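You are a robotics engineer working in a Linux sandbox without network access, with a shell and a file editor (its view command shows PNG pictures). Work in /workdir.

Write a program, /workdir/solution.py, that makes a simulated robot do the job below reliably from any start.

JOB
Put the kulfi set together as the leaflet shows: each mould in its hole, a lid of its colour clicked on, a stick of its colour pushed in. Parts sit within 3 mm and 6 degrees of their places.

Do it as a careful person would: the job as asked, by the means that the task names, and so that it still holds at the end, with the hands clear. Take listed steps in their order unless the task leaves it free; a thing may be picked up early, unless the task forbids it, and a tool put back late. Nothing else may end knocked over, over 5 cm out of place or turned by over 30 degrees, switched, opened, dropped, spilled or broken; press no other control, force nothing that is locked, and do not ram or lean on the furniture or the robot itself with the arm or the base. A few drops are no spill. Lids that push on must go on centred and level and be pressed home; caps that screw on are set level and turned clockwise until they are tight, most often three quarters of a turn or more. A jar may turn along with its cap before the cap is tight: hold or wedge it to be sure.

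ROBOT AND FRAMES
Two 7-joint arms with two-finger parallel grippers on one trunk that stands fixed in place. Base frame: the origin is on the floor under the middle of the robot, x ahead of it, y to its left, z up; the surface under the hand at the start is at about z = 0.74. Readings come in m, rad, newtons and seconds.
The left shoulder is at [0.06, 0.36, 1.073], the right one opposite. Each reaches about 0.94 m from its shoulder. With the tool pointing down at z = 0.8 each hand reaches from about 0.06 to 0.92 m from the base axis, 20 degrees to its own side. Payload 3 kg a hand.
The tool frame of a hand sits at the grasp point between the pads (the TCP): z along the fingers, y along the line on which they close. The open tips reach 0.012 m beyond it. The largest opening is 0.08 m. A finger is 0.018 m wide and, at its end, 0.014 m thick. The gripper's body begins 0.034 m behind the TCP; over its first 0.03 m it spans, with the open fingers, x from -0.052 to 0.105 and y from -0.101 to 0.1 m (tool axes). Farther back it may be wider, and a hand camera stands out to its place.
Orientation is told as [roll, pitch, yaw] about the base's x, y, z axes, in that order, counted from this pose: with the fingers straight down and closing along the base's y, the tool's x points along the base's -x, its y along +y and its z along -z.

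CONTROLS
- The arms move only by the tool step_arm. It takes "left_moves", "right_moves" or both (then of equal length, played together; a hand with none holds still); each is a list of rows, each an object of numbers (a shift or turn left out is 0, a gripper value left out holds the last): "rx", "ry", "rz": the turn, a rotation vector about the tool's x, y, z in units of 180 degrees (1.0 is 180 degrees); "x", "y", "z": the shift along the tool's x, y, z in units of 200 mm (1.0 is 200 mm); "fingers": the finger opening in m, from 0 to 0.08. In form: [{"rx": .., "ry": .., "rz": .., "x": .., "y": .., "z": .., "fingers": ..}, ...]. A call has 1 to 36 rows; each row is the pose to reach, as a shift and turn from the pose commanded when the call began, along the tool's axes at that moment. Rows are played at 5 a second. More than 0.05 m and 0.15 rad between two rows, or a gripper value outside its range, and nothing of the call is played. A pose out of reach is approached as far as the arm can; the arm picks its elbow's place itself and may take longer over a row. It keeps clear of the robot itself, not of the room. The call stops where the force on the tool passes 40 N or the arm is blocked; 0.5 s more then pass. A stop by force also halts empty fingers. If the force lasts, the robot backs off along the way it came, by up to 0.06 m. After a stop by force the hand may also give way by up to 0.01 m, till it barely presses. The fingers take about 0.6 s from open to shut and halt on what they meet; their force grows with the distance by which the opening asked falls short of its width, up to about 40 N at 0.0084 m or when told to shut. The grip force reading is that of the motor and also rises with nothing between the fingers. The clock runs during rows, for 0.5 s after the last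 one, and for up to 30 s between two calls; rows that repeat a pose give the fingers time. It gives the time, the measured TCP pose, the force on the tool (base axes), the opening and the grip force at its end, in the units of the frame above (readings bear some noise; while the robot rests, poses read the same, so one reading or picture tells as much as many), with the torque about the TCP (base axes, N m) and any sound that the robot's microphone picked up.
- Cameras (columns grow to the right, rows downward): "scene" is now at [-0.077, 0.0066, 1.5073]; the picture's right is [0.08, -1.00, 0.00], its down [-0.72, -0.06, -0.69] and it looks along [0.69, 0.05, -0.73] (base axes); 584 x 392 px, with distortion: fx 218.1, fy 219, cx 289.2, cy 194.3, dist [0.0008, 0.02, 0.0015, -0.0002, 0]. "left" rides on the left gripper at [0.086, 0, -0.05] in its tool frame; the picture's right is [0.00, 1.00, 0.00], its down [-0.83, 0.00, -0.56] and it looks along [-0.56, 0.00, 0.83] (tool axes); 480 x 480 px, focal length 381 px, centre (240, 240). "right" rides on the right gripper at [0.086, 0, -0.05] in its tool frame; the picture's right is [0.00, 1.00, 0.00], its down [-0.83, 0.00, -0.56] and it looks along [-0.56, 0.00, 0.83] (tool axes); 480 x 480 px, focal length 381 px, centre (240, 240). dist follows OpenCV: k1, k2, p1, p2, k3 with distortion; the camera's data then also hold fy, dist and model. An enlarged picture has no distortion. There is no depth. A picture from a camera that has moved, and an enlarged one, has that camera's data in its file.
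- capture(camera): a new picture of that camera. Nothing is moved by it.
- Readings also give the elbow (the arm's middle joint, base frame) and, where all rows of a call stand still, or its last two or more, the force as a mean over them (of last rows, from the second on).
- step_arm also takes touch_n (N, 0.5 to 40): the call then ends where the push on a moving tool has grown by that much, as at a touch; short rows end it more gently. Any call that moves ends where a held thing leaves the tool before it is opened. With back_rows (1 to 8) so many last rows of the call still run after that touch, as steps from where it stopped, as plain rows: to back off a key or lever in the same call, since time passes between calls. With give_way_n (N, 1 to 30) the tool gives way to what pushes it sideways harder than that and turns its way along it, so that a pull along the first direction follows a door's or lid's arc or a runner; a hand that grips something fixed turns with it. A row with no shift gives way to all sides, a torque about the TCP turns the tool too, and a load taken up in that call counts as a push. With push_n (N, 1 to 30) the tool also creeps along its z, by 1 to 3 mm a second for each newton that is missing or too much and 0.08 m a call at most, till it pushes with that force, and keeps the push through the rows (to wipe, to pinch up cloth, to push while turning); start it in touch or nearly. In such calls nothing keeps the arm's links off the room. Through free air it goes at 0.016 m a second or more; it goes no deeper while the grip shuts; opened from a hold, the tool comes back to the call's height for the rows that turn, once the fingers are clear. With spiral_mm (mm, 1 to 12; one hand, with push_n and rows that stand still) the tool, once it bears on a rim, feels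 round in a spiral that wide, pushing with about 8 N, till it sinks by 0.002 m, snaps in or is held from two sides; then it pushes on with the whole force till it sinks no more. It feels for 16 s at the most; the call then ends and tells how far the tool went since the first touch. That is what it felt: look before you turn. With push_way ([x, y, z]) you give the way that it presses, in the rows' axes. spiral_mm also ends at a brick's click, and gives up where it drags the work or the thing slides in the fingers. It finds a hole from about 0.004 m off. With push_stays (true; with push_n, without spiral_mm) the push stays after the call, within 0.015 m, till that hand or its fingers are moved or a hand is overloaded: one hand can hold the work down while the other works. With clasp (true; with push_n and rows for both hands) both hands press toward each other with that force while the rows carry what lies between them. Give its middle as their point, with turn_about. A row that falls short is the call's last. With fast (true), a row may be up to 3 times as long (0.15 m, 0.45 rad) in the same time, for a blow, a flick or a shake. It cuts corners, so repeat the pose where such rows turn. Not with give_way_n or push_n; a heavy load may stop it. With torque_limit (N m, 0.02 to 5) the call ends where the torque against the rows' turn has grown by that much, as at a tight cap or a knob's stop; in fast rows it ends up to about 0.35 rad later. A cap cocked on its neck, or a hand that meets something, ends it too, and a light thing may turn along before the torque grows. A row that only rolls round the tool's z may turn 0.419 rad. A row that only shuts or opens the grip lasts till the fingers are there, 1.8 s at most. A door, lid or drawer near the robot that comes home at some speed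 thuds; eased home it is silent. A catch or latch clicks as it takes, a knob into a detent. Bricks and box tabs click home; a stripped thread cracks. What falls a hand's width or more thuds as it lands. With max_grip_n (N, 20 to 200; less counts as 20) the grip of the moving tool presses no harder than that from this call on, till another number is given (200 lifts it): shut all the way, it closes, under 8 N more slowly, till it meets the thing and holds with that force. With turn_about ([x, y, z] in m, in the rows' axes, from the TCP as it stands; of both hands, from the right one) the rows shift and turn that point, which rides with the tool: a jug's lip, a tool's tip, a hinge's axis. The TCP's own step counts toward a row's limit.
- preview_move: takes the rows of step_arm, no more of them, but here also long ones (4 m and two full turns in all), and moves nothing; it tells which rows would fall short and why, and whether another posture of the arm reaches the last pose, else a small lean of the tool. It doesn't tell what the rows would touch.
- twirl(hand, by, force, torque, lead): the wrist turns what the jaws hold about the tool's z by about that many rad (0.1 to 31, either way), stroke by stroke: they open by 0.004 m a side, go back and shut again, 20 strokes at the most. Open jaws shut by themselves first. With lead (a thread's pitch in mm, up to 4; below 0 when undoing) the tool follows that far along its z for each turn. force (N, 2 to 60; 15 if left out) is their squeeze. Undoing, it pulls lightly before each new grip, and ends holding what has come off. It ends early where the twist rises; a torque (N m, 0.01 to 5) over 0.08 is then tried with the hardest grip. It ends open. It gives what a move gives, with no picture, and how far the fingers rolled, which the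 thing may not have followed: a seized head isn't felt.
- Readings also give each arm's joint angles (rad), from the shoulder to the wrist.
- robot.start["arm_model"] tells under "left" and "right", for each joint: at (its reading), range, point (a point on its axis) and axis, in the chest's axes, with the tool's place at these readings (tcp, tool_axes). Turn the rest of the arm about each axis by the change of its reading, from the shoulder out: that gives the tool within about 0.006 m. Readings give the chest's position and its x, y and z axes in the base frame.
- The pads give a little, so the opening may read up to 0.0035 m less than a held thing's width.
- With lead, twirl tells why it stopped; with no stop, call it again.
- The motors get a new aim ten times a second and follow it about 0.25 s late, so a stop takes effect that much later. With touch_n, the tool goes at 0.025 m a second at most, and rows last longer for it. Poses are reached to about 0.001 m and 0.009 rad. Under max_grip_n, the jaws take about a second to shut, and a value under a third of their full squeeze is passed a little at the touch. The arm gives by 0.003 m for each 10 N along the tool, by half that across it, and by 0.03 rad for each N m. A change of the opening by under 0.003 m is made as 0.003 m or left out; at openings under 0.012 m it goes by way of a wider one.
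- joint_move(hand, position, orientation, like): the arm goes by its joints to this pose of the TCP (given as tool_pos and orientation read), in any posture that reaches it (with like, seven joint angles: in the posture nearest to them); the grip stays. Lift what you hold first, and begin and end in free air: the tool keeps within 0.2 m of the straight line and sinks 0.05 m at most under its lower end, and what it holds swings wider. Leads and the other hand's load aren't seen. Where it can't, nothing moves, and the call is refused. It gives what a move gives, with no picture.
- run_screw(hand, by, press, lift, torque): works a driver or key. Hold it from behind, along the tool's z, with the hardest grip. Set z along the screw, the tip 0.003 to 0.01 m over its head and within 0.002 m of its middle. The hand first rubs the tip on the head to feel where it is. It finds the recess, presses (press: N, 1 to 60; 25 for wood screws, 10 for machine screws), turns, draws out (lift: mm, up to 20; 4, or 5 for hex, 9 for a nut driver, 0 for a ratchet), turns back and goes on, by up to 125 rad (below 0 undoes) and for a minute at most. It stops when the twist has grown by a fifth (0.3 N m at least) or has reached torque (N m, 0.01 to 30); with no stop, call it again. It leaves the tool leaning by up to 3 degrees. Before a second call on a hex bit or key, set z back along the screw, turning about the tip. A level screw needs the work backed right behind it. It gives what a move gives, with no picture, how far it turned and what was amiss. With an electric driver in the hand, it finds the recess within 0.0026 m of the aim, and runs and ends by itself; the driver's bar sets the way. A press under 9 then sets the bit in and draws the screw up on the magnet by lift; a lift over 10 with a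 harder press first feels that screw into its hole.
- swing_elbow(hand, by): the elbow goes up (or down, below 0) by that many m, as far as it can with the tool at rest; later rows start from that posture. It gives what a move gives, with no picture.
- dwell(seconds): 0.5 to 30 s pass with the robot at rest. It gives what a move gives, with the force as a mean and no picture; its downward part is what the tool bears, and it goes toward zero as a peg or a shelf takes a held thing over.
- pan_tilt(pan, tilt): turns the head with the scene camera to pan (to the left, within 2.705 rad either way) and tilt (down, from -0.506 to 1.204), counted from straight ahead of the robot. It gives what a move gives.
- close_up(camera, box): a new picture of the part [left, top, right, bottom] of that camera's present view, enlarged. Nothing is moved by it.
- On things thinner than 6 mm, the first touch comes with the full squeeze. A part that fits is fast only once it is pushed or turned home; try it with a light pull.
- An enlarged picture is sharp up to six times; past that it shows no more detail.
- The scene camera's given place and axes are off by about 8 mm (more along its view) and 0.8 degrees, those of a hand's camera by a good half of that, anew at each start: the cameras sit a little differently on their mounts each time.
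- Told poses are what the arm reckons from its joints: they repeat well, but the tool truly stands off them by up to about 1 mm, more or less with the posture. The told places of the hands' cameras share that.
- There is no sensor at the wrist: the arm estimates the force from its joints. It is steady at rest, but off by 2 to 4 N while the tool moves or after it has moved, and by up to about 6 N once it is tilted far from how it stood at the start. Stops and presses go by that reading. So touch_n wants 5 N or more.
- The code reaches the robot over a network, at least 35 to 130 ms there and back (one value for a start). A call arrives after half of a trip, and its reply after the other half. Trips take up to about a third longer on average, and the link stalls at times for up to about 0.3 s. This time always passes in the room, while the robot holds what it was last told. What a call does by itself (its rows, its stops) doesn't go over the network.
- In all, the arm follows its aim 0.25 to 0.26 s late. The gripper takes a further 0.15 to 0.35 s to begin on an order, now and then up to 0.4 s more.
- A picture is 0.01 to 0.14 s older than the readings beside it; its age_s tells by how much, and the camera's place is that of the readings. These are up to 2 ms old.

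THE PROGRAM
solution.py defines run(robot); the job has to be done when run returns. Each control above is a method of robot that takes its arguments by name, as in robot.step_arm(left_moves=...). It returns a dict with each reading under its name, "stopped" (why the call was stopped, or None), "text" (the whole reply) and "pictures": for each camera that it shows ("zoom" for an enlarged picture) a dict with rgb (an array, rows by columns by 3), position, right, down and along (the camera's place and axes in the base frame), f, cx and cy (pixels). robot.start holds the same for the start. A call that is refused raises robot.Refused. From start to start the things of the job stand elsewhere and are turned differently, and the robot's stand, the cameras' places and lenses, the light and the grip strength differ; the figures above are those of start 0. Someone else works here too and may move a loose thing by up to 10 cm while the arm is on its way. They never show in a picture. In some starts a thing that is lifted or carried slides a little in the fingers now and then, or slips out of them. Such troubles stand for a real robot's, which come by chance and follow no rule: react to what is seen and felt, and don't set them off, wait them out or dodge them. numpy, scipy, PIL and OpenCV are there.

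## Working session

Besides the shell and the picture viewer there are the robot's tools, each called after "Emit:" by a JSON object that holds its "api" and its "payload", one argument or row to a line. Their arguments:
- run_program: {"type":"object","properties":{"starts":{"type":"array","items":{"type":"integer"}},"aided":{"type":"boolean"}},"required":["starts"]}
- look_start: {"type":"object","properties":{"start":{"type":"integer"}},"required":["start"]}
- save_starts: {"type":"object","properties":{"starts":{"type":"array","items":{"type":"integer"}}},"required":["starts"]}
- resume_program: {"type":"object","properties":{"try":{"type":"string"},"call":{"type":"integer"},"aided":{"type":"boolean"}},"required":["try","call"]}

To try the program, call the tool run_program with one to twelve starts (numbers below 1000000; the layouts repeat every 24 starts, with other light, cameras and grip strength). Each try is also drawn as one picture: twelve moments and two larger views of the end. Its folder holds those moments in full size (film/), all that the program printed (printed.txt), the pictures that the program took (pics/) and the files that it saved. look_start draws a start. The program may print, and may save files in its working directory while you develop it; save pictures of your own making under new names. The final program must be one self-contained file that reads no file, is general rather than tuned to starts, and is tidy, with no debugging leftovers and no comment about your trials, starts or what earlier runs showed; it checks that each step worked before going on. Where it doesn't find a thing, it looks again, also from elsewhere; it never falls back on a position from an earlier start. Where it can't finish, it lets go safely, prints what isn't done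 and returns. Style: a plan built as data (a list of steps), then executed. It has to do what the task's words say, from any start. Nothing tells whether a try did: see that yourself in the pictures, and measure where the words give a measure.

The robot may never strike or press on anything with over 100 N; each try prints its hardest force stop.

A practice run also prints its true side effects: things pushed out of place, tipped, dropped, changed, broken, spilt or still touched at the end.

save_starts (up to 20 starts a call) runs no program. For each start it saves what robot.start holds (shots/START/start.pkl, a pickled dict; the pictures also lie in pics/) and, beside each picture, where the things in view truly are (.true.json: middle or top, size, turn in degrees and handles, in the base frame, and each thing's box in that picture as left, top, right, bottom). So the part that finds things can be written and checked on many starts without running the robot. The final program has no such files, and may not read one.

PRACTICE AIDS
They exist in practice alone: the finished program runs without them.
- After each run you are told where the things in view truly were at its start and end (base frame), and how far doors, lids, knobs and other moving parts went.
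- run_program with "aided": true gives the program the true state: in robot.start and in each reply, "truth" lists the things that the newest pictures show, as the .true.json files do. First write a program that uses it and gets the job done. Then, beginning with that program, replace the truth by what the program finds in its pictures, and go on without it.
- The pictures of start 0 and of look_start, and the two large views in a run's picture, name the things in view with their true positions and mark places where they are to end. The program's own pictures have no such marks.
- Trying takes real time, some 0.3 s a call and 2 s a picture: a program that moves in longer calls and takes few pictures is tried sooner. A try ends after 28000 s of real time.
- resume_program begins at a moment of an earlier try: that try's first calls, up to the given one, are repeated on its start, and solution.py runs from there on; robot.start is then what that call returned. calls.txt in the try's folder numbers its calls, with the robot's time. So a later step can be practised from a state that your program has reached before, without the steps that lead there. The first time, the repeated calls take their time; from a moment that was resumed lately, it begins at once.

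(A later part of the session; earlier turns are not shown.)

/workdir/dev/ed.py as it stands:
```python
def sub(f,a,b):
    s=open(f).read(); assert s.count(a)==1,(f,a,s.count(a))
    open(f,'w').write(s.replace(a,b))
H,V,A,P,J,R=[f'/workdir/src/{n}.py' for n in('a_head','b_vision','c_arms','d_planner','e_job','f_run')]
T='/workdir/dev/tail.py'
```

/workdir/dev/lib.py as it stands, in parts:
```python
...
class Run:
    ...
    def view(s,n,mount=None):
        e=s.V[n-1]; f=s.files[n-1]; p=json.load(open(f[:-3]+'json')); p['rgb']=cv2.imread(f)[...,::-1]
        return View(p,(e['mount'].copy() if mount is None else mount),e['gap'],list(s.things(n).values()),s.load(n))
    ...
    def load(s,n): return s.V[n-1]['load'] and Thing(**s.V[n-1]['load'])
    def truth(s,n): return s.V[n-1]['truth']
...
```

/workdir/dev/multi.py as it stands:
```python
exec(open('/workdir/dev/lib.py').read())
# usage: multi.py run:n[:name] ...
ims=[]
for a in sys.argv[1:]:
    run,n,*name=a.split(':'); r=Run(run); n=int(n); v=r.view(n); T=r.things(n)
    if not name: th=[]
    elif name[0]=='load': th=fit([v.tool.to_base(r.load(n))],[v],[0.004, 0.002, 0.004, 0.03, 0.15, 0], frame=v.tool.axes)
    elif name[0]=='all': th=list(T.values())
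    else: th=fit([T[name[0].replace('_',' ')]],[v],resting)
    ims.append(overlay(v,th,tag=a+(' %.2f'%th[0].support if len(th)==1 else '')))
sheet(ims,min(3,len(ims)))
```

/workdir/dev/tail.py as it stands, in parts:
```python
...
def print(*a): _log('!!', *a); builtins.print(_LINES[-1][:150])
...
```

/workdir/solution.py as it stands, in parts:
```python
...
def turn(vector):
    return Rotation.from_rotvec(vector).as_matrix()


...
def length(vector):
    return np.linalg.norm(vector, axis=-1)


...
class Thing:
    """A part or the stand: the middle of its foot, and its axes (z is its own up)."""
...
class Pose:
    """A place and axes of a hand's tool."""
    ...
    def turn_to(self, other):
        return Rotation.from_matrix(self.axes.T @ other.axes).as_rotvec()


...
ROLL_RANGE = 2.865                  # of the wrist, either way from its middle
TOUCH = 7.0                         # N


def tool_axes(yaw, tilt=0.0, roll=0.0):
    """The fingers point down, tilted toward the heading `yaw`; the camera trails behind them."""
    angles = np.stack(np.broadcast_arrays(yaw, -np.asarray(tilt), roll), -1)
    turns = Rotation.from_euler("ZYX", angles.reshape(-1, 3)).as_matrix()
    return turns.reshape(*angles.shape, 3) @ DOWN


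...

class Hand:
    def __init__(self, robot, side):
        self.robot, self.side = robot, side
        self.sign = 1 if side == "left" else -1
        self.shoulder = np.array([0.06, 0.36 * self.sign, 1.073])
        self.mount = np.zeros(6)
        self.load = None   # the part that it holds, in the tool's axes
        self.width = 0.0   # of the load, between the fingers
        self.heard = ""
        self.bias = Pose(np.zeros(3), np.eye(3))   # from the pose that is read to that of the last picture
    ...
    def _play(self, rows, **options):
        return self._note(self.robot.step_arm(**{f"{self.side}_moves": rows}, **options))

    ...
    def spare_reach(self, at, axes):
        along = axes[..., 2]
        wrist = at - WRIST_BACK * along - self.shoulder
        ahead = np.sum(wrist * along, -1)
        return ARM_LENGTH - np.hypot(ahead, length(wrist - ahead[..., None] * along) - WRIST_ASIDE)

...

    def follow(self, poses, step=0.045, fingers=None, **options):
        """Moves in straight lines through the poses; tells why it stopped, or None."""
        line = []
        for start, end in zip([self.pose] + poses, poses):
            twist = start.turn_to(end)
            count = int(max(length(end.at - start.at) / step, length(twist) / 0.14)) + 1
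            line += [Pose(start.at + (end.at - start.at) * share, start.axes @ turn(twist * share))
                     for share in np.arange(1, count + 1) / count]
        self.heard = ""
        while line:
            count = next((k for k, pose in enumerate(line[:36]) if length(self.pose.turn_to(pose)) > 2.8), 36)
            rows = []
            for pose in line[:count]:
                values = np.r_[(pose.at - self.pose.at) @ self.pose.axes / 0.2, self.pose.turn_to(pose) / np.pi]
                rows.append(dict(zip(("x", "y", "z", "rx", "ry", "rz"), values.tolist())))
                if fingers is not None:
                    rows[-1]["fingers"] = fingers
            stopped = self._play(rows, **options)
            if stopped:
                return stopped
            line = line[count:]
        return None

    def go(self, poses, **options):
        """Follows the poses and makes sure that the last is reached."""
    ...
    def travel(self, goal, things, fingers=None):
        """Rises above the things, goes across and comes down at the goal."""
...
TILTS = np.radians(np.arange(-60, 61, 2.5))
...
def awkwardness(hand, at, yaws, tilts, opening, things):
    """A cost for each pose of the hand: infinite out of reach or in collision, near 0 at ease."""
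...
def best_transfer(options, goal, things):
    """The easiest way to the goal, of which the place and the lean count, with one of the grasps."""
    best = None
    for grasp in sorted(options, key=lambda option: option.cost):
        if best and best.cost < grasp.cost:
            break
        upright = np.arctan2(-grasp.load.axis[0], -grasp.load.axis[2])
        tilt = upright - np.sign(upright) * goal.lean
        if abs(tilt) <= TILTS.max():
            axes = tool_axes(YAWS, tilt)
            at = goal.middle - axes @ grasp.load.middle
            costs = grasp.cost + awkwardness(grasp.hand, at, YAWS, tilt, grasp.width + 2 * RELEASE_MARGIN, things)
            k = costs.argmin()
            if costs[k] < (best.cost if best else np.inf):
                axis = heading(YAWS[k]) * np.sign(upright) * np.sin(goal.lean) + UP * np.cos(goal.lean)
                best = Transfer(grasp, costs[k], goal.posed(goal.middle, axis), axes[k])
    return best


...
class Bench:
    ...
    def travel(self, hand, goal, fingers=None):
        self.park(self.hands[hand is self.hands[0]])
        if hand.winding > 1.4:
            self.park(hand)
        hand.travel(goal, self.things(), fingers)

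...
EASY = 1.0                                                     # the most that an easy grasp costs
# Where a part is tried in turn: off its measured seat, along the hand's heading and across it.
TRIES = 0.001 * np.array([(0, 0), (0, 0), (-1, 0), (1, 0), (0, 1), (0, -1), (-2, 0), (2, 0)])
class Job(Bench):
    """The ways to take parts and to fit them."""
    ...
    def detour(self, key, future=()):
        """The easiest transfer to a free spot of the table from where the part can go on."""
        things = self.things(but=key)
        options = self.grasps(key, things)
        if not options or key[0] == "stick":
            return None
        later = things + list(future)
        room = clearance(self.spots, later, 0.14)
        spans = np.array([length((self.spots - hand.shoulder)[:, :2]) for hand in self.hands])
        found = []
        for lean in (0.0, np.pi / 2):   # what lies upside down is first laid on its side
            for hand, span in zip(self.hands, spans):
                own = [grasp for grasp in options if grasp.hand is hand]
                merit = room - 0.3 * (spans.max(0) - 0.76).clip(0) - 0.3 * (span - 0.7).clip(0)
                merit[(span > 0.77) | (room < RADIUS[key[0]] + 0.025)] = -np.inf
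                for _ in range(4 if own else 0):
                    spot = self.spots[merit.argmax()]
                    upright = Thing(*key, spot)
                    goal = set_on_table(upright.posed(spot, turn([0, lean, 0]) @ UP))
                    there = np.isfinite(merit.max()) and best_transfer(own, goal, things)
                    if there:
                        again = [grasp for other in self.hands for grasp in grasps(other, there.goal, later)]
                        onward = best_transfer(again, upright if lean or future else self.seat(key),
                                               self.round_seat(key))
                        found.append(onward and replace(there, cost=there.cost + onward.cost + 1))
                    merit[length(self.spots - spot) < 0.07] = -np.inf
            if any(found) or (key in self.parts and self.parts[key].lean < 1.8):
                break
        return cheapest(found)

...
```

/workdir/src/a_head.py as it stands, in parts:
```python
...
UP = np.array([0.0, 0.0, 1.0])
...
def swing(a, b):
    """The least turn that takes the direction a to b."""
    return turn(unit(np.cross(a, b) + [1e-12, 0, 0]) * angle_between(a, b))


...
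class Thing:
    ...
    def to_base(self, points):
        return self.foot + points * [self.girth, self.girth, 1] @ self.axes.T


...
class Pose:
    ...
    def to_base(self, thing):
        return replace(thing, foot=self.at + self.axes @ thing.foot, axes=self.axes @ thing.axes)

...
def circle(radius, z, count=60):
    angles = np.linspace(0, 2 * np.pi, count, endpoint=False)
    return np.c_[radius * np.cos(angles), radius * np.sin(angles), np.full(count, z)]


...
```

```bash
cd /workdir && grep -n -A14 "PICK blue lid" runs/026_start36/log.txt | head -32 | cut -c1-230; echo; sed -n '/SEARCH/,+2p' runs/026_start40/log.txt | cut -c1-200; sed -n '/\[4[56].s/,/\[85.s/p' runs/026_start40/log.txt | head -80 | cut -c1-200; python3 dev/multi.py 026_start36:113:all 026_start36:114:all 026_start36:128:all
```

```text
155:[546s p112] PICK blue lid right cost 2.40 w 50 at [894.3 -87.2 740. ] lean 0 yaw -160 tilt -35
156-[552s p113]    sight blue lid sup 0.94 shift [1.1 0.6 0.2] 
157-[557s p114]    sight blue lid sup 0.95 shift [-0.3  0.1  0.7] 
158-[559s p114]    stop stopped in row 1 (right hand): the arm was blocked (forearm on something outside); the commanded pose is now the measured one 7.0 heard None z 0.7785 F [1.2, 1.5, -0.9] gap 0.0638
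159-[559s p114] !! fit the blue lid: the right hand met something on its way down
160-[601s p126] FIND ALL
161-[601s p126]    found; weak [('yellow stick', 0.66)] missing [] home 11
162:[601s p126] PICK blue lid right cost 2.36 w 50 at [893.9 -87.4 740.9] lean 0 yaw -160 tilt -35
163-[616s p127]    sight blue lid sup 0.94 shift [ 1.2  0.8 -0.7] 
164-[621s p128]    sight blue lid sup 0.93 shift [-0.3  0.1  0.7] 
165-[623s p128]    stop stopped in row 1 (right hand): the arm was blocked (forearm on something outside); the commanded pose is now the measured one 7.0 heard None z 0.7765 F [2.1, -0.1, 2.9] gap 0.0638
166-[623s p128] !! fit the blue lid: the right hand met something on its way down
167-[664s p140] FIND ALL
168-[664s p140]    found; weak [] missing [] home 11
169:[664s p140] PICK blue lid right cost 2.37 w 50 at [894.  -87.3 740.8] lean 0 yaw -160 tilt -35
170-[678s p141]    sight blue lid sup 0.94 shift [ 1.1  0.7 -0.6] 
171-[684s p142]    sight blue lid sup 0.94 shift [-0.2  0.   0.3] 
172-[687s p142]    stop stopped in row 1 (right hand): the arm was blocked (forearm on something outside); the commanded pose is now the measured one 7.0 heard None z 0.7850 F [1.5, 1.0, -2.1] gap 0.0638
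173-[687s p142] !! fit the blue lid: the right hand met something on its way down
174-[710s p148]    unwind right [0.002, -0.723, -0.471, 2.534, -0.314, 1.295, -0.274]
175-[729s p154] FIND ALL
176-[729s p154]    found; weak [('yellow stick', 0.69)] missing [] home 11
177:[729s p154] PICK blue lid right cost 2.37 w 50 at [894.  -87.3 740.5] lean 0 yaw -160 tilt -35
178-[744s p155]    sight blue lid sup 0.94 shift [ 1.   0.6 -0.5] 
179-[749s p156]    sight blue lid sup 0.93 shift [-0.2 -0.1  0.7] 
180-[751s p156]    stop stopped in row 1 (right hand): the arm was blocked (forearm on something outside); the commanded pose is now the measured one 7.0 heard None z 0.7740 F [2.0, 1.0, 0.3] gap 0.0638
181-[751s p156] !! fit the blue lid: the right hand met something on its way down
182-[793s p168] FIND ALL
183-[793s p168]    found; weak [('yellow stick', 0.66)] missing [] home 11
184:[793s p168] PICK blue lid right cost 2.37 w 50 at [894.  -87.3 740.7] lean 0 yaw -160 tilt -35
185-[808s p169]    sight blue lid sup 0.94 shift [ 1.   0.7 -0.5] 
186-[814s p170]    sight blue lid sup 0.94 shift [0.1 0.2 0.6] 

[185s p47] !! SEARCH ('lid', 'green') ('sup 0.85 lean 0', array([ 530.8, -334.9,  756.2]), 'err[-0.2 -0.9  7.2]', 180)
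[185s p47]    found; weak [] missing [] home 0
[185s p47] STAND [804.8 169.6 740. ] -14 shift [ -75. -150.    0.] twist -70 []
[455s p97]    stop touch 7.0 heard None z 0.8206 F [1.3, -1.4, 0.6] gap 0.0397
[455s p97]    servo hover [-0.1  0.4  0.2] end [ 0.3 -0.2]
[456s p97]    stop touch 10 heard None z 0.8206 F [1.2, -1.7, 1.4] gap 0.0397
[458s p98]    seated sup 0.96 [0.2 0.  0.1] lean 0.6
[458s p98] PICK green lid right cost 0.02 w 50 at [ 530.9 -335.   747.2] lean 0 yaw 50 tilt 5
[467s p99] !! fit the green lid: the green lid lies the other way up
[467s p99] PICK green lid left cost 1.23 w 50 at [ 530.8 -335.   758. ] lean 180 yaw -80 tilt 32
[479s p100]    sight green lid sup 0.88 shift [-1.1  1.6  0.2] err[-1.4  0.5  0.2]
[484s p101]    sight green lid sup 0.85 shift [ 0.1  0.  -0.1] err[-1.3  0.6  0.1]
[486s p102]    sight green lid sup 0.89 shift [-0.2 -1.   0.4] err[-1.5 -0.4  0.5]
[490s p103]    load sup 0.92 moved 0.9 foot [-3.6  0.1  1.7] axis [29.5 -0.8] err[-1.1 -1.2  0.9]
[490s p103] !! fit the green lid: found no way to bring the green lid to its seat
[529s p115] FIND ALL
[529s p115]    found; weak [('wood rack', 0.68)] missing [] home 6
[529s p116]    load sup 0.77 moved 1.7 foot [-4.4  0.1  3.2] axis [31.7 -0.6] err[ 0.9 -1.  -1.5]
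[529s p116]  PUT cost 7.58 [755.3 291.1 764.9] lean 90 yaw -100 tilt -56
[541s p117]    load sup 0.91 moved 1.5 foot [-3.8  0.   1.8] axis [29.7 -0.5] err[-0.5 -2.1 -1.3]
[556s p118] !! fit the green lid: the green lid is not where it was
[593s p130] FIND ALL
[593s p130]    found; weak [] missing [] home 6
[593s p130] PICK green lid left cost 0.14 w 50 at [773.  333.8 740. ] lean 0 yaw -50 tilt 15
[604s p131] !! fit the green lid: the green lid lies the other way up
[648s p143] FIND ALL
[648s p143]    found; weak [] missing [] home 6
[648s p143] PICK green lid left cost 1.22 w 50 at [770.4 330.9 758. ] lean 180 yaw -50 tilt 32
[655s p143]    unwind right [-1.063, -0.714, 0.415, 2.552, 0.286, 1.269, -0.82]
[661s p144]    sight green lid sup 0.94 shift [-1.1  1.3 -0.1] err[-1.7  0.2 -0.1]
[666s p145]    sight green lid sup 0.88 shift [ 0.4  0.2 -0.1] err[-1.3  0.4 -0.3]
[668s p146]    sight green lid sup 0.88 shift [ 0.6 -0.9  0.3] err[-0.7 -0.5 -0. ]
[672s p147]    load sup 0.76 moved 2.4 foot [-4.7  0.2  4. ] axis [32.  -0.7] err[ 0.3 -2.3 -0.3]
[672s p147]  PUT cost 8.51 [753.8 291.5 764.9] lean 90 yaw -110 tilt -56
[679s p148]    load sup 0.88 moved 1.7 foot [-4.  -0.   2.4] axis [29.8 -0.8] err[-1.  -2.  -1.4]
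[686s p148]    stop stopped in row 3 (left hand): the arm was blocked (forearm on something outside); the commanded pose is now the measured one 7.0 heard None z 0.8151 F [0.6, -1.6, -2.8] gap 0.0481
[686s p148] !! fit the green lid: the left hand met something on its way down
[702s p153]    unwind left [1.056, 0.347, -1.337, 2.133, 0.408, 0.969, -0.51]
[727s p160] FIND ALL
[727s p160]    found; weak [('wood rack', 0.68)] missing [] home 6
[727s p161]    load sup 0.77 moved 1.3 foot [-4.5  0.1  3.6] axis [31.8 -0.8] err[ 0.9 -1.4 -1.3]
[727s p161]  PUT cost 7.56 [755.3 291.1 764.9] lean 90 yaw -100 tilt -56
[740s p162]    load sup 0.78 moved 2.2 foot [-6.6 -0.   3.7] axis [32.  -0.2] err[-0.6 -1.4 -2.1]
[752s p162]    stop touch 7.0 heard None z 0.7709 F [0.9, -1.3, 1.0] gap 0.0481
[755s p163]    sight green lid sup 0.91 shift [-0.1 -0.1 -3.2] err[-1.2 -2.1 -2.3]
[755s p163] PICK green lid left cost 1.85 w 50 at [755.2 291.  761.7] lean 90 yaw 80 tilt -53
[767s p164]    sight green lid sup 0.91 shift [0.5 0.  1. ] err[-0.8 -2.1 -1.3]
[771s p165]    sight green lid sup 0.94 shift [-0.2  1.2  0.7] err[-1.  -0.9 -0.5]
[774s p166]    sight green lid sup 0.93 shift [0.  0.1 1.5] err[-0.9 -0.8  1. ]
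[777s p167]    load sup 0.90 moved 0.3 foot [5.6 0.  9.4] axis [-34.3   0.1] err[-0.5 -0.8  0.2]
[777s p167]  INSERT cost 1.93 [773.4 -47.  820. ] yaw 40 tilt 37
[783s p168]    load sup 0.94 moved 1.8 foot [ 4.1  0.  10.4] axis [-38.7   0. ] err[-1.  -1.3  0. ]
[783s p168]    seat off [-0.8  0.2 -0.9] 
[783s p168]  INSERT cost 2.48 [773.4 -47.  820. ] yaw 40 tilt 42
[786s p169]    load sup 0.94 moved 0.1 foot [ 4.   0.  10.4] axis [-38.6  -0. ] err[-1.6 -1.2 -0.8]
[786s p169]    seat off [-0.7  0.5 -1.4] 
[794s p170]    stop touch 7.0 heard None z 0.8334 F [1.4, -1.9, 1.2] gap 0.0481
[794s p170]    servo hover [0.7 0.8 0. ] end [0.9 0.8]
[798s p170]    stop touch 26 heard snap z 0.8314 F [0.7, 0.4, 3.6] gap 0.0481
[800s p171]    seated sup 0.92 [-1.7 -0.9  0.7] lean 0.1
[800s p171] PICK yellow lid right cost 0.06 w 50 at [ 639.4 -216.6  740. ] lean 0 yaw 60 tilt 10
[807s p171]    unwind left [0.361, -0.897, -0.726, 2.51, -0.557, 1.408, -0.042]
[813s p172]    sight yellow lid sup 0.93 shift [-0.6  0.7 -0.2] err[-0.3 -0.9 -0.2]
[818s p173]    sight yellow lid sup 0.95 shift [ 0.1 -0.4  0.1] err[-0.1 -1.3 -0.1]
[820s p174]    sight yellow lid sup 0.96 shift [ 0.1  0.2 -0.1] err[-0.1 -1.1 -0.2]
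[824s p175]    load sup 0.93 moved 1.0 foot [ 2.7  0.  14. ] axis [-10.7   0. ] err[ 0.7 -1.  -0.4]
[824s p175]  INSERT cost 0.07 [765.6  22.6 820. ] yaw 60 tilt 11
[828s p176]    load sup 0.94 moved 0.1 foot [ 2.8  0.1 14. ] axis [-10.8   0.2] err[ 0.6 -0.9 -0. ]
[828s p176]    seat off [ 0.1  0.5 -0.3] 
[836s p177]    stop touch 7.0 heard None z 0.8344 F [-0.8, -0.6, -0.1] gap 0.0481
[836s p177]    servo hover [-0.2  1.2 -0.6] end [ 0.6 -0.2]
[839s p177]    stop touch 26 heard snap z 0.8319 F [0.2, 1.9, -0.6] gap 0.0481
[841s p178]    seated sup 0.92 [-0.8 -0.3  0. ] lean 0.2
[841s p178] PICK red lid right cost 0.25 w 50 at [ 873.1 -264.4  740. ] lean 0 yaw 20 tilt 20
[845s p179]    sight red lid sup 0.89 shift [-0.1  0.6 -0.5] err[ 1.  -0.8 -0.5]
[850s p180]    sight red lid sup 0.94 shift [-0.2 -0.2  0.2] err[ 0.8 -1.  -0.3]
```

View /workdir/dev/v.png

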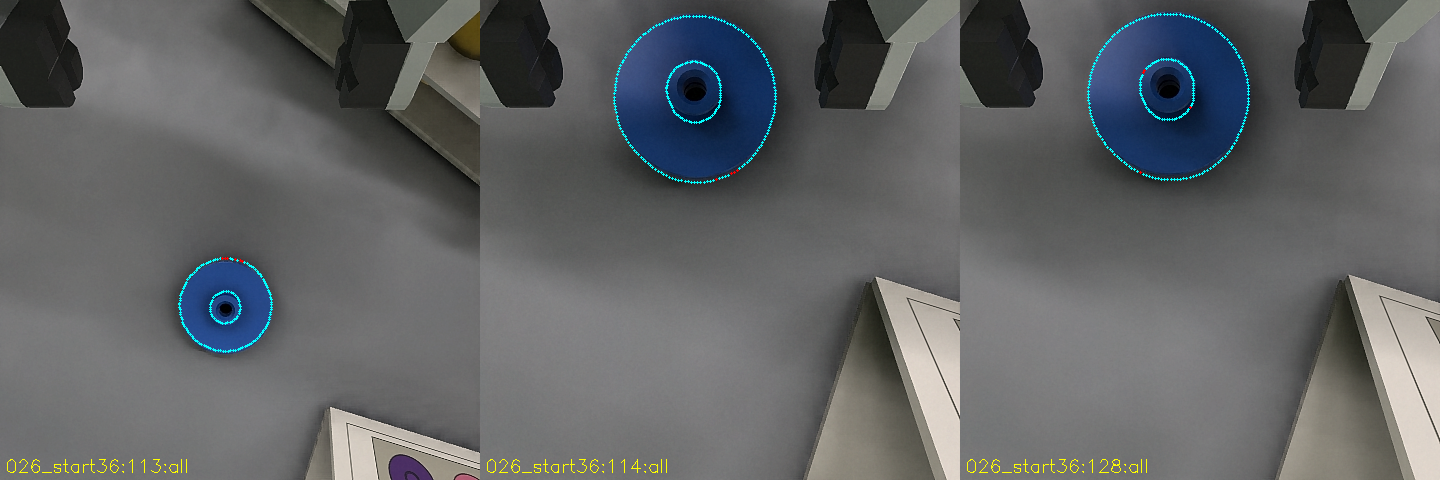

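```bash
cd /workdir && cat > dev/t41.py <<'EOF'
exec(open('/workdir/dev/lib.py').read())
ims=[]
for s in (20,0,5,9):
    S=pickle.load(open(f'/workdir/shots/{s}/start.pkl','rb')); p=S['pictures']['scene']
    R_=np.array([p[k] for k in('right','down','along')]); K=5
    im=cv2.resize(p['rgb'][...,::-1],None,fx=K,fy=K,interpolation=cv2.INTER_CUBIC).copy()
    def pr(P):
        l=(np.atleast_2d(P)-p['position'])@R_.T
        return (cv2.projectPoints(l,np.zeros(3),np.zeros(3),np.array([[p['f'],0,p['cx']],[0,p['fy'],p['cy']],[0,0,1]]),np.array(p['dist'],float))[0][:,0])*K
    ch=np.array(S['chest position'])
    for side in('left','right'):
        m=S['arm_model'][side]
        if s==20: print(side,{k:(v if k!='joints' else 0) for k,v in m.items()} if isinstance(m,dict) else m); print(*m['joints'],sep='\n')
        J=m['joints']; W=ch+J[5]['point']; a6=np.array(J[5]['axis']); a5=np.array(J[4]['axis'])
        for j in J: cv2.circle(im,tuple(np.int32(pr(ch+j['point'])[0])),4,(0,0,255),-1)
        for off,col in((0.125,(0,255,0)),(-0.125,(255,0,0)),(0,(0,255,255))):
            c=circle(0.05,0)@swing(UP,a6).T+W+a6*off
            cv2.polylines(im,[np.int32(pr(c))],True,col,1)
    ims.append(im[:800,400:2500])
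cv2.imwrite('/workdir/dev/v.png',cv2.resize(np.vstack(ims[:3]),None,fx=.75,fy=.75,interpolation=cv2.INTER_AREA))
EOF
python3 dev/t41.py
```

```text
left {'at': [0.10158, -0.45937, 0.12531, 2.60246, 0.06562, 0.99623, 0.1782], 'range': [[-2.86234, 2.86234], [-1.72788, 1.72788], [-2.86234, 2.86234], [0.10472, 3.03687], [-2.86234, 2.86234], [-0.57596, 3.12414], [-3.64774, 2.07694]], 'point': [[0.06, 0.36, 0.0], [0.06, 0.36, 0.0], [-0.0794, 0.3742, 0.2832], [-0.0074, 0.3565, 0.3195], [0.3529, 0.2861, 0.18], [0.3529, 0.2861, 0.18], [0.4395, 0.2705, 0.073]], 'axis': [[0.0, 0.0, -1.0], [0.1015, 0.9948, 0.0], [0.4411, -0.045, -0.8964], [0.212, 0.9757, 0.0554], [-0.8262, 0.1487, 0.5433], [0.1773, 0.9842, 0.0002], [-0.0003, -0.0002, 1.0]], 'slides': [False, False, False, False, False, False, False], 'tcp': [0.4396, 0.2706, -0.027], 'tool_axes': [[-1.0, 0.0, -0.0002], [0.0, 1.0, 0.0002], [0.0003, 0.0002, -1.0]]}Traceback (most recent call last):
  File "/workdir/dev/t41.py", line 13, in <module>
    if s==20: print(side,{k:(v if k!='joints' else 0) for k,v in m.items()} if isinstance(m,dict) else m); print(*m['joints'],sep='\n')
                                                                                                                  ~^^^^^^^^^^
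KeyError: 'joints'
```

View /workdir/dev/v.png

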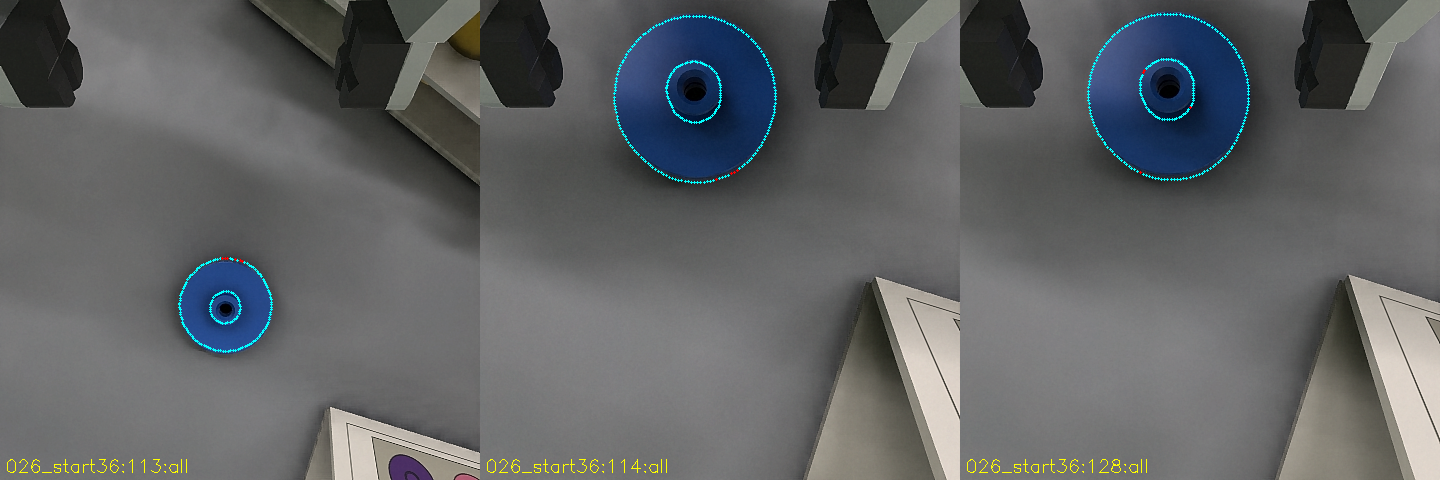

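```bash
cd /workdir && sed -i "s/^        if s==20: print.*/        if s==20: print(side,m['axis'])/; s/J=m\['joints'\];/J=[dict(point=a,axis=b) for a,b in zip(m['point'],m['axis'])];/" dev/t41.py && python3 dev/t41.py
```

```text
left [[0.0, 0.0, -1.0], [0.1015, 0.9948, 0.0], [0.4411, -0.045, -0.8964], [0.212, 0.9757, 0.0554], [-0.8262, 0.1487, 0.5433], [0.1773, 0.9842, 0.0002], [-0.0003, -0.0002, 1.0]]
right [[0.0, 0.0, 1.0], [-0.2061, 0.9785, 0.0], [0.1755, 0.037, 0.9838], [-0.3048, 0.9522, 0.0186], [0.7838, 0.2619, -0.5632], [-0.317, 0.9484, -0.0001], [0.0003, 0.0, -1.0]]
```

View /workdir/dev/v.png

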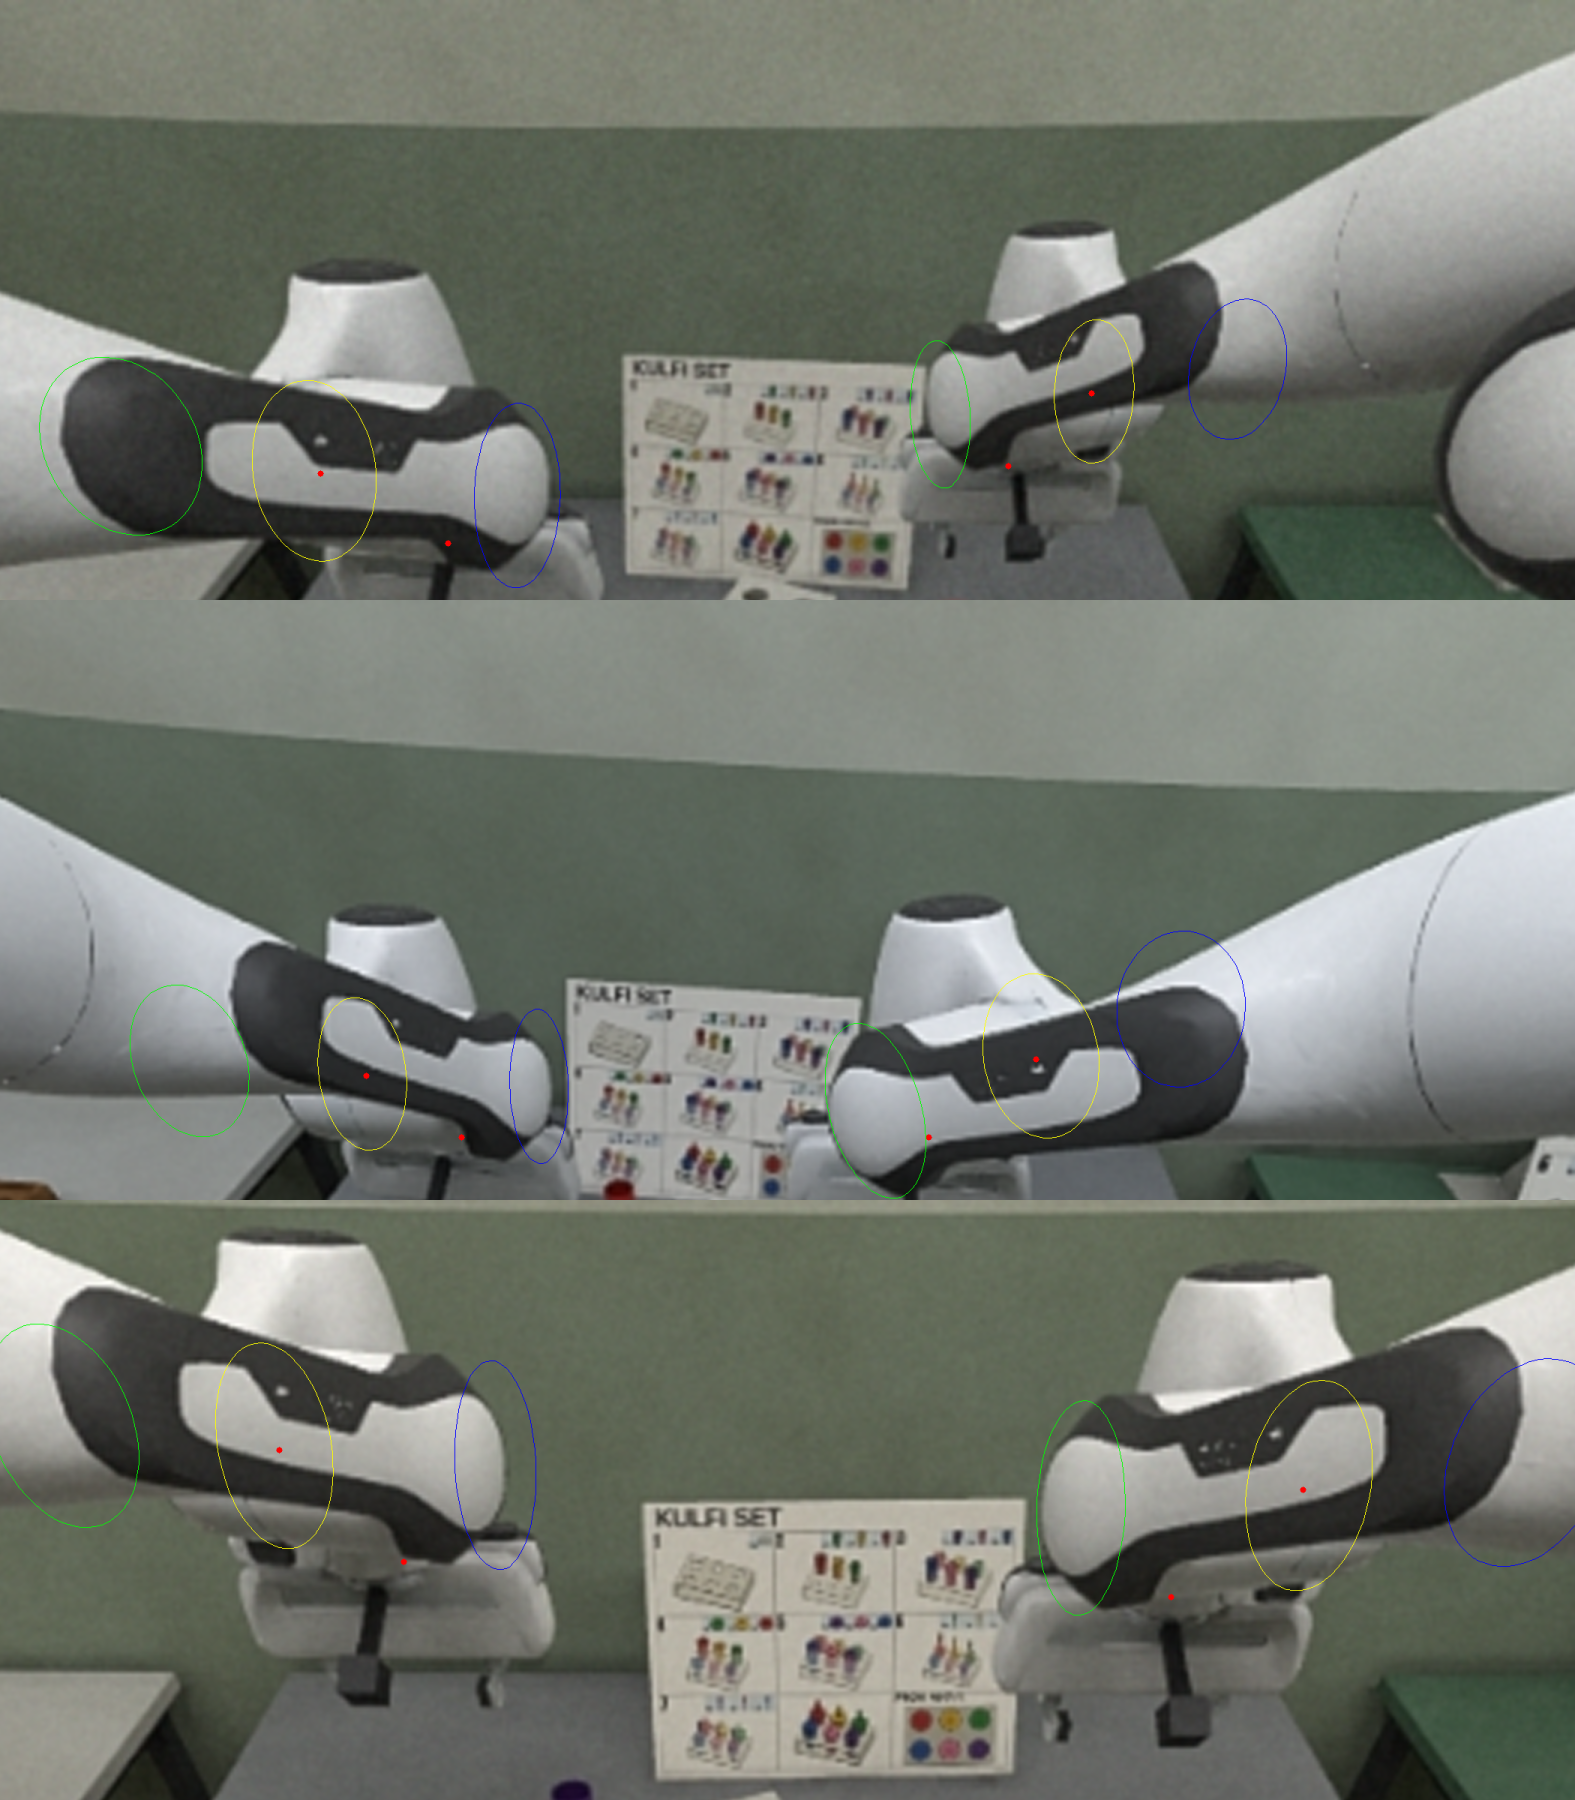

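```bash
cd /workdir && python3 dev/multi.py 026_start40:117:load 026_start40:118:all 026_start40:148:load 026_start40:162:load 026_start40:163:all 026_start40:161:load; awk '$2>538 && $2<558' runs/026_start40/calls.txt; awk '$2>738 && $2<757' runs/026_start40/calls.txt; python3 - <<'EOF'
exec(open('/workdir/dev/lib.py').read())
r=Run('026_start40')
for n in (103,116,117,118,147,148,161,162,163,164):
    t=r.truth(n).get('green lid'); v=r.view(n); h=r.load(n+1) and v.tool.to_base(r.load(n+1))
    print(n,t and (t['centre'],t['tilt'],t['foot_top_z']),h and (h.middle*1e3,np.degrees(h.lean)),v.tool.at*1e3)
EOF
```

```text
297 541.4 s step_arm
298 541.5 s capture
299 544.5 s step_arm
300 549.4 s step_arm
301 552.4 s step_arm
302 553.8 s step_arm
303 555.4 s step_arm
304 556.1 s step_arm
305 556.1 s capture
406 739.7 s step_arm
407 739.7 s capture
408 743.3 s step_arm
409 748.9 s step_arm
410 751.9 s step_arm
411 753.0 s step_arm
412 754.6 s step_arm
413 754.6 s capture
103 ([0.531, -0.333, 0.866], 179, [0.857, 0.875]) (array([ 529.93, -334.18,  866.87]), np.float64(178.37398161182756)) [ 529.24 -330.06  875.33]
116 ([0.595, 0.481, 0.99], 148, [0.965, 1.015]) (array([595.94, 480.01, 988.46]), np.float64(146.2294161911028)) [596.58 480.06 999.19]
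117 ([0.724, 0.127, 0.884], 91, [0.852, 0.916]) None [722.03 116.67 887.29]
118 ([0.771, 0.332, 0.749], 180, [0.74, 0.758]) None [759.72 290.03 880.23]
147 ([0.771, 0.332, 0.865], 179, [0.856, 0.875]) (array([771.3 , 329.68, 864.75]), np.float64(178.3762303905978)) [767.44 334.05 874.58]
148 ([0.696, 0.138, 0.885], 91, [0.85, 0.921]) (array([695.  , 135.95, 883.56]), np.float64(92.7022797257376)) [692.04 127.76 888.63]
161 ([0.596, 0.481, 0.99], 147, [0.963, 1.016]) (array([596.93, 479.63, 988.71]), np.float64(146.16974353996363)) [597.48 479.68 999.8 ]
162 ([0.724, 0.126, 0.883], 91, [0.847, 0.918]) None [721.83 116.38 888.52]
163 ([0.758, 0.302, 0.764], 90, [0.729, 0.8]) None [755.22 292.36 875.11]
164 ([0.758, 0.302, 0.764], 90, [0.729, 0.8]) None [780.95 438.86 872.41]
```

View /workdir/dev/v.png

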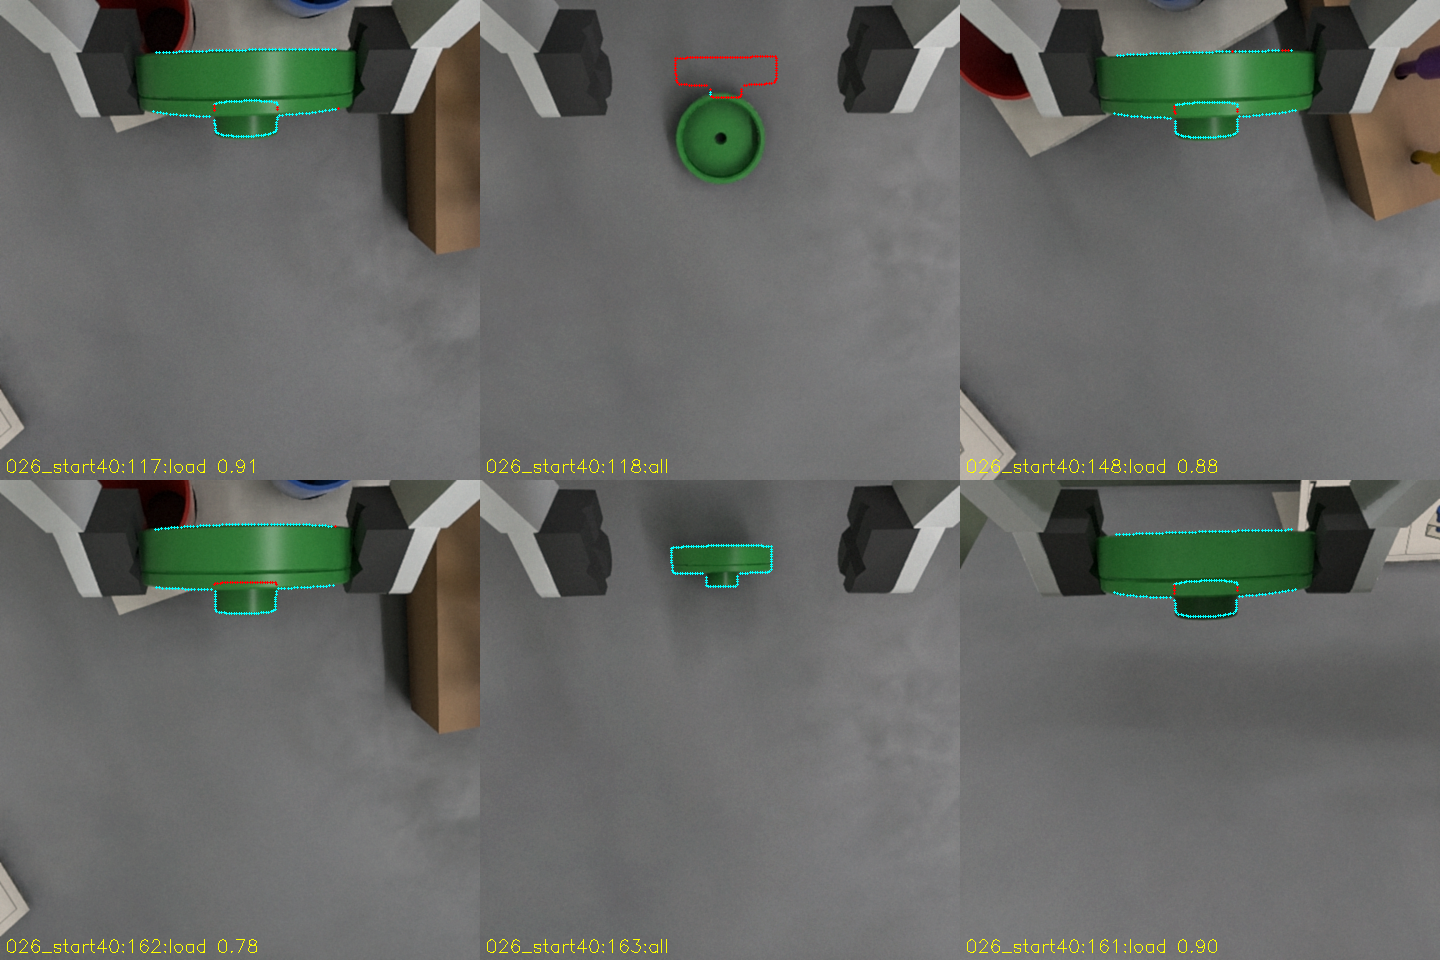

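```bash
cd /workdir && cat src/[a-z]_*.py > solution.py && cat >> solution.py <<'EOF'

import pickle
def run(robot):
    job = Job(robot); rng = np.random.default_rng(1); out = []
    job.stand = Thing("rack", "wood", np.array([0.7, 0, 0.87]))
    job.leaflet = Thing("rack", "wood", np.array([1.0, 0.05, 1.05]), turn(UP * 1.57))
    while len(out) < 110:
        hand = job.hands[(len(out) // 14) % 2]
        at = np.array([rng.uniform(0.5, 0.85), rng.uniform(-0.25, 0.5) * hand.sign, 0.97])
        yaw, tilt = rng.uniform(-np.pi, np.pi), np.radians(rng.uniform(-58, 40))
        if abs(tilt) < 0.3 or not np.isfinite(awkwardness(hand, at, np.array([yaw]), np.array(tilt), 0.05, [job.leaflet])[0]): continue
        pose = Pose(at, tool_axes(yaw, tilt))
        if hand.spare_reach(at - 0.2 * UP, pose.axes) < 0: continue
        try: job.travel(hand, pose); ok = ''
        except Trouble as t: ok = str(t)
        out.append(dict(side=hand.side, at=hand.pose.at, axes=hand.pose.axes, joints=hand.joints, ok=ok, goal=(at, yaw, tilt)))
    pickle.dump((robot.start['arm_model'], out), open('wrist.pkl', 'wb'))
    print([o['ok'] for o in out if o['ok']])
EOF
```

```text
(no output)
```

Emit:
{"api": "run_program", "payload": {
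  "starts": [16],
  "aided": true
}}

```text
start 16: the program crashed; ended at 223 s after 49 calls; force stops 0; side effects: none; picture: runs/027_start16/film.png
truly, at the start (base frame, m): kulfi stand middle [0.805, 0.171, 0.765], turned -14.0 degrees; red mould middle [0.518, 0.199, 0.78], turned 55.0 degrees; red stick middle [0.602, 0.075, 0.791], turned -90.0 degrees; yellow mould middle [0.753, 0.448, 0.78], turned 176.0 degrees; yellow stick middle [0.601, 0.21, 0.791], turned -90.0 degrees; green mould middle [0.831, 0.359, 0.78], turned -44.0 degrees; green stick middle [0.602, 0.03, 0.791], turned -90.0 degrees; blue mould middle [0.623, 0.41, 0.78], turned 25.0 degrees; blue stick middle [0.602, 0.12, 0.791], turned -90.0 degrees; pink mould middle [0.938, 0.469, 0.78], turned 137.0 degrees; pink stick middle [0.602, -0.015, 0.791], turned -90.0 degrees; purple mould middle [0.727, 0.625, 0.78], turned -72.0 degrees; purple stick middle [0.601, 0.165, 0.791], turned -90.0 degrees; red lid middle [0.872, -0.263, 0.749], turned 156.0 degrees; yellow lid middle [0.639, -0.215, 0.749], turned 164.0 degrees; green lid middle [0.743, -0.02, 0.749], turned 50.0 degrees
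truly, at the end (base frame, m): kulfi stand middle [0.805, 0.171, 0.765], turned -14.0 degrees; red mould middle [0.518, 0.199, 0.78], turned 55.0 degrees; red stick middle [0.602, 0.075, 0.791], turned -90.0 degrees; yellow mould middle [0.753, 0.448, 0.78], turned 176.0 degrees; yellow stick middle [0.601, 0.21, 0.791], turned -90.0 degrees; green mould middle [0.831, 0.359, 0.78], turned -44.0 degrees; green stick middle [0.602, 0.03, 0.791], turned -90.0 degrees; blue mould middle [0.623, 0.41, 0.78], turned 25.0 degrees; blue stick middle [0.602, 0.12, 0.791], turned -90.0 degrees; pink mould middle [0.938, 0.469, 0.78], turned 137.0 degrees; pink stick middle [0.602, -0.015, 0.791], turned -90.0 degrees; purple stick middle [0.601, 0.165, 0.791], turned -90.0 degrees; red lid middle [0.872, -0.263, 0.749], turned 156.0 degrees; yellow lid middle [0.639, -0.215, 0.749], turned 164.0 degrees; green lid middle [0.743, -0.02, 0.749], turned 50.0 degrees; blue lid middle [0.867, -0.074, 0.749], turned -119.0 degrees
Traceback (most recent call last):
  File "solution.py", line 1790, in run
    try: job.travel(hand, pose); ok = ''
         ~~~~~~~~~~^^^^^^^^^^^^
  File "solution.py", line 1281, in travel
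    hand.travel(goal, self.things(), fingers)
    ~~~~~~~~~~~^^^^^^^^^^^^^^^^^^^^^^^^^^^^^^
  File "solution.py", line 1038, in travel
    self.go([line[0]] + line + [line[-1], goal], fingers=fingers)
    ~~~~~~~^^^^^^^^^^^^^^^^^^^^^^^^^^^^^^^^^^^^^^^^^^^^^^^^^^^^^^
  File "solution.py", line 994, in go
    stopped = self.follow(poses, **options)
  File "solution.py", line 984, in follow
    stopped = self._play(rows, **options)
  File "solution.py", line 894, in _play
    return self._note(self.robot.step_arm(**{f"{self.side}_moves": rows}, **options))
                      ~~~~~~~~~~~~~~~~~~~^^^^^^^^^^^^^^^^^^^^^^^^^^^^^^^^^^^^^^^^^^^
Refused: row 1 steps farther than a row can; nothing moved
```

```bash
cd /workdir && tail -18 solution.py > /tmp/wr.py && python3 - <<'EOF'
exec(open('/workdir/dev/ed.py').read())
s=open(A).read(); a=s.index('    def follow('); b=s.index('    def go(')
s=s[:a]+'''    def follow(self, poses, step=0.045, fingers=None, **options):
        """Moves in straight lines through the poses; tells why it stopped, or None."""
        self.heard = ""
        for _ in range(MOST_CALLS):
            line = subdivided([self.pose] + poses, step)
            count = next((k for k, pose in enumerate(line[:36]) if length(self.pose.turn_to(pose)) > 2.8), 36)
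            rows, poses = [], line[count:]
            for pose in line[:count]:
                values = np.r_[(pose.at - self.pose.at) @ self.pose.axes / 0.2, self.pose.turn_to(pose) / np.pi]
                rows.append(dict(zip(("x", "y", "z", "rx", "ry", "rz"), values.tolist())))
                if fingers is not None:
                    rows[-1]["fingers"] = fingers
            stopped = self._play(rows, **options)
            if stopped or not poses:
                return stopped
        return "does not follow"

'''+s[b:]
s=s.replace('''class Hand:
''','''def subdivided(poses, step):
    """The straight lines through the poses in short steps, without the first pose."""
    line = []
    for start, end in zip(poses, poses[1:]):
        twist = start.turn_to(end)
        count = int(max(length(end.at - start.at) / step, length(twist) / 0.14)) + 1
        line += [Pose(start.at + (end.at - start.at) * share, start.axes @ turn(twist * share))
                 for share in np.arange(1, count + 1) / count]
    return line


class Hand:
''')
s=s.replace('''TOUCH = 7.0                         # N
''','''TOUCH = 7.0                         # N
MOST_CALLS = 12                     # that one move may take
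''')
open(A,'w').write(s)
sub(J,"for lean in (0.0, np.pi / 2):   # what lies upside down is first laid on its side","for lean in (0.0, ON_ITS_SIDE):   # what lies upside down is first laid on its side")
sub(J,"# Where a part is tried in turn","ON_ITS_SIDE = np.radians(92.5)                                 # the lean at which a lid is left on its rim\n# Where a part is tried in turn")
sub(P,"if abs(tilt) <= TILTS.max():","if abs(tilt) <= TILTS.max() + 0.1:")
EOF
cat src/[a-z]_*.py /tmp/wr.py > solution.py; tail -20 solution.py | head -5
```

```text
    remaining += carry_out(job, [Step("let go and take the hands away", Job.withdraw)])
    print("Not done: " + "; ".join(step.text for step in remaining) if remaining else "The kulfi set is put together.")

import pickle
def run(robot):
```

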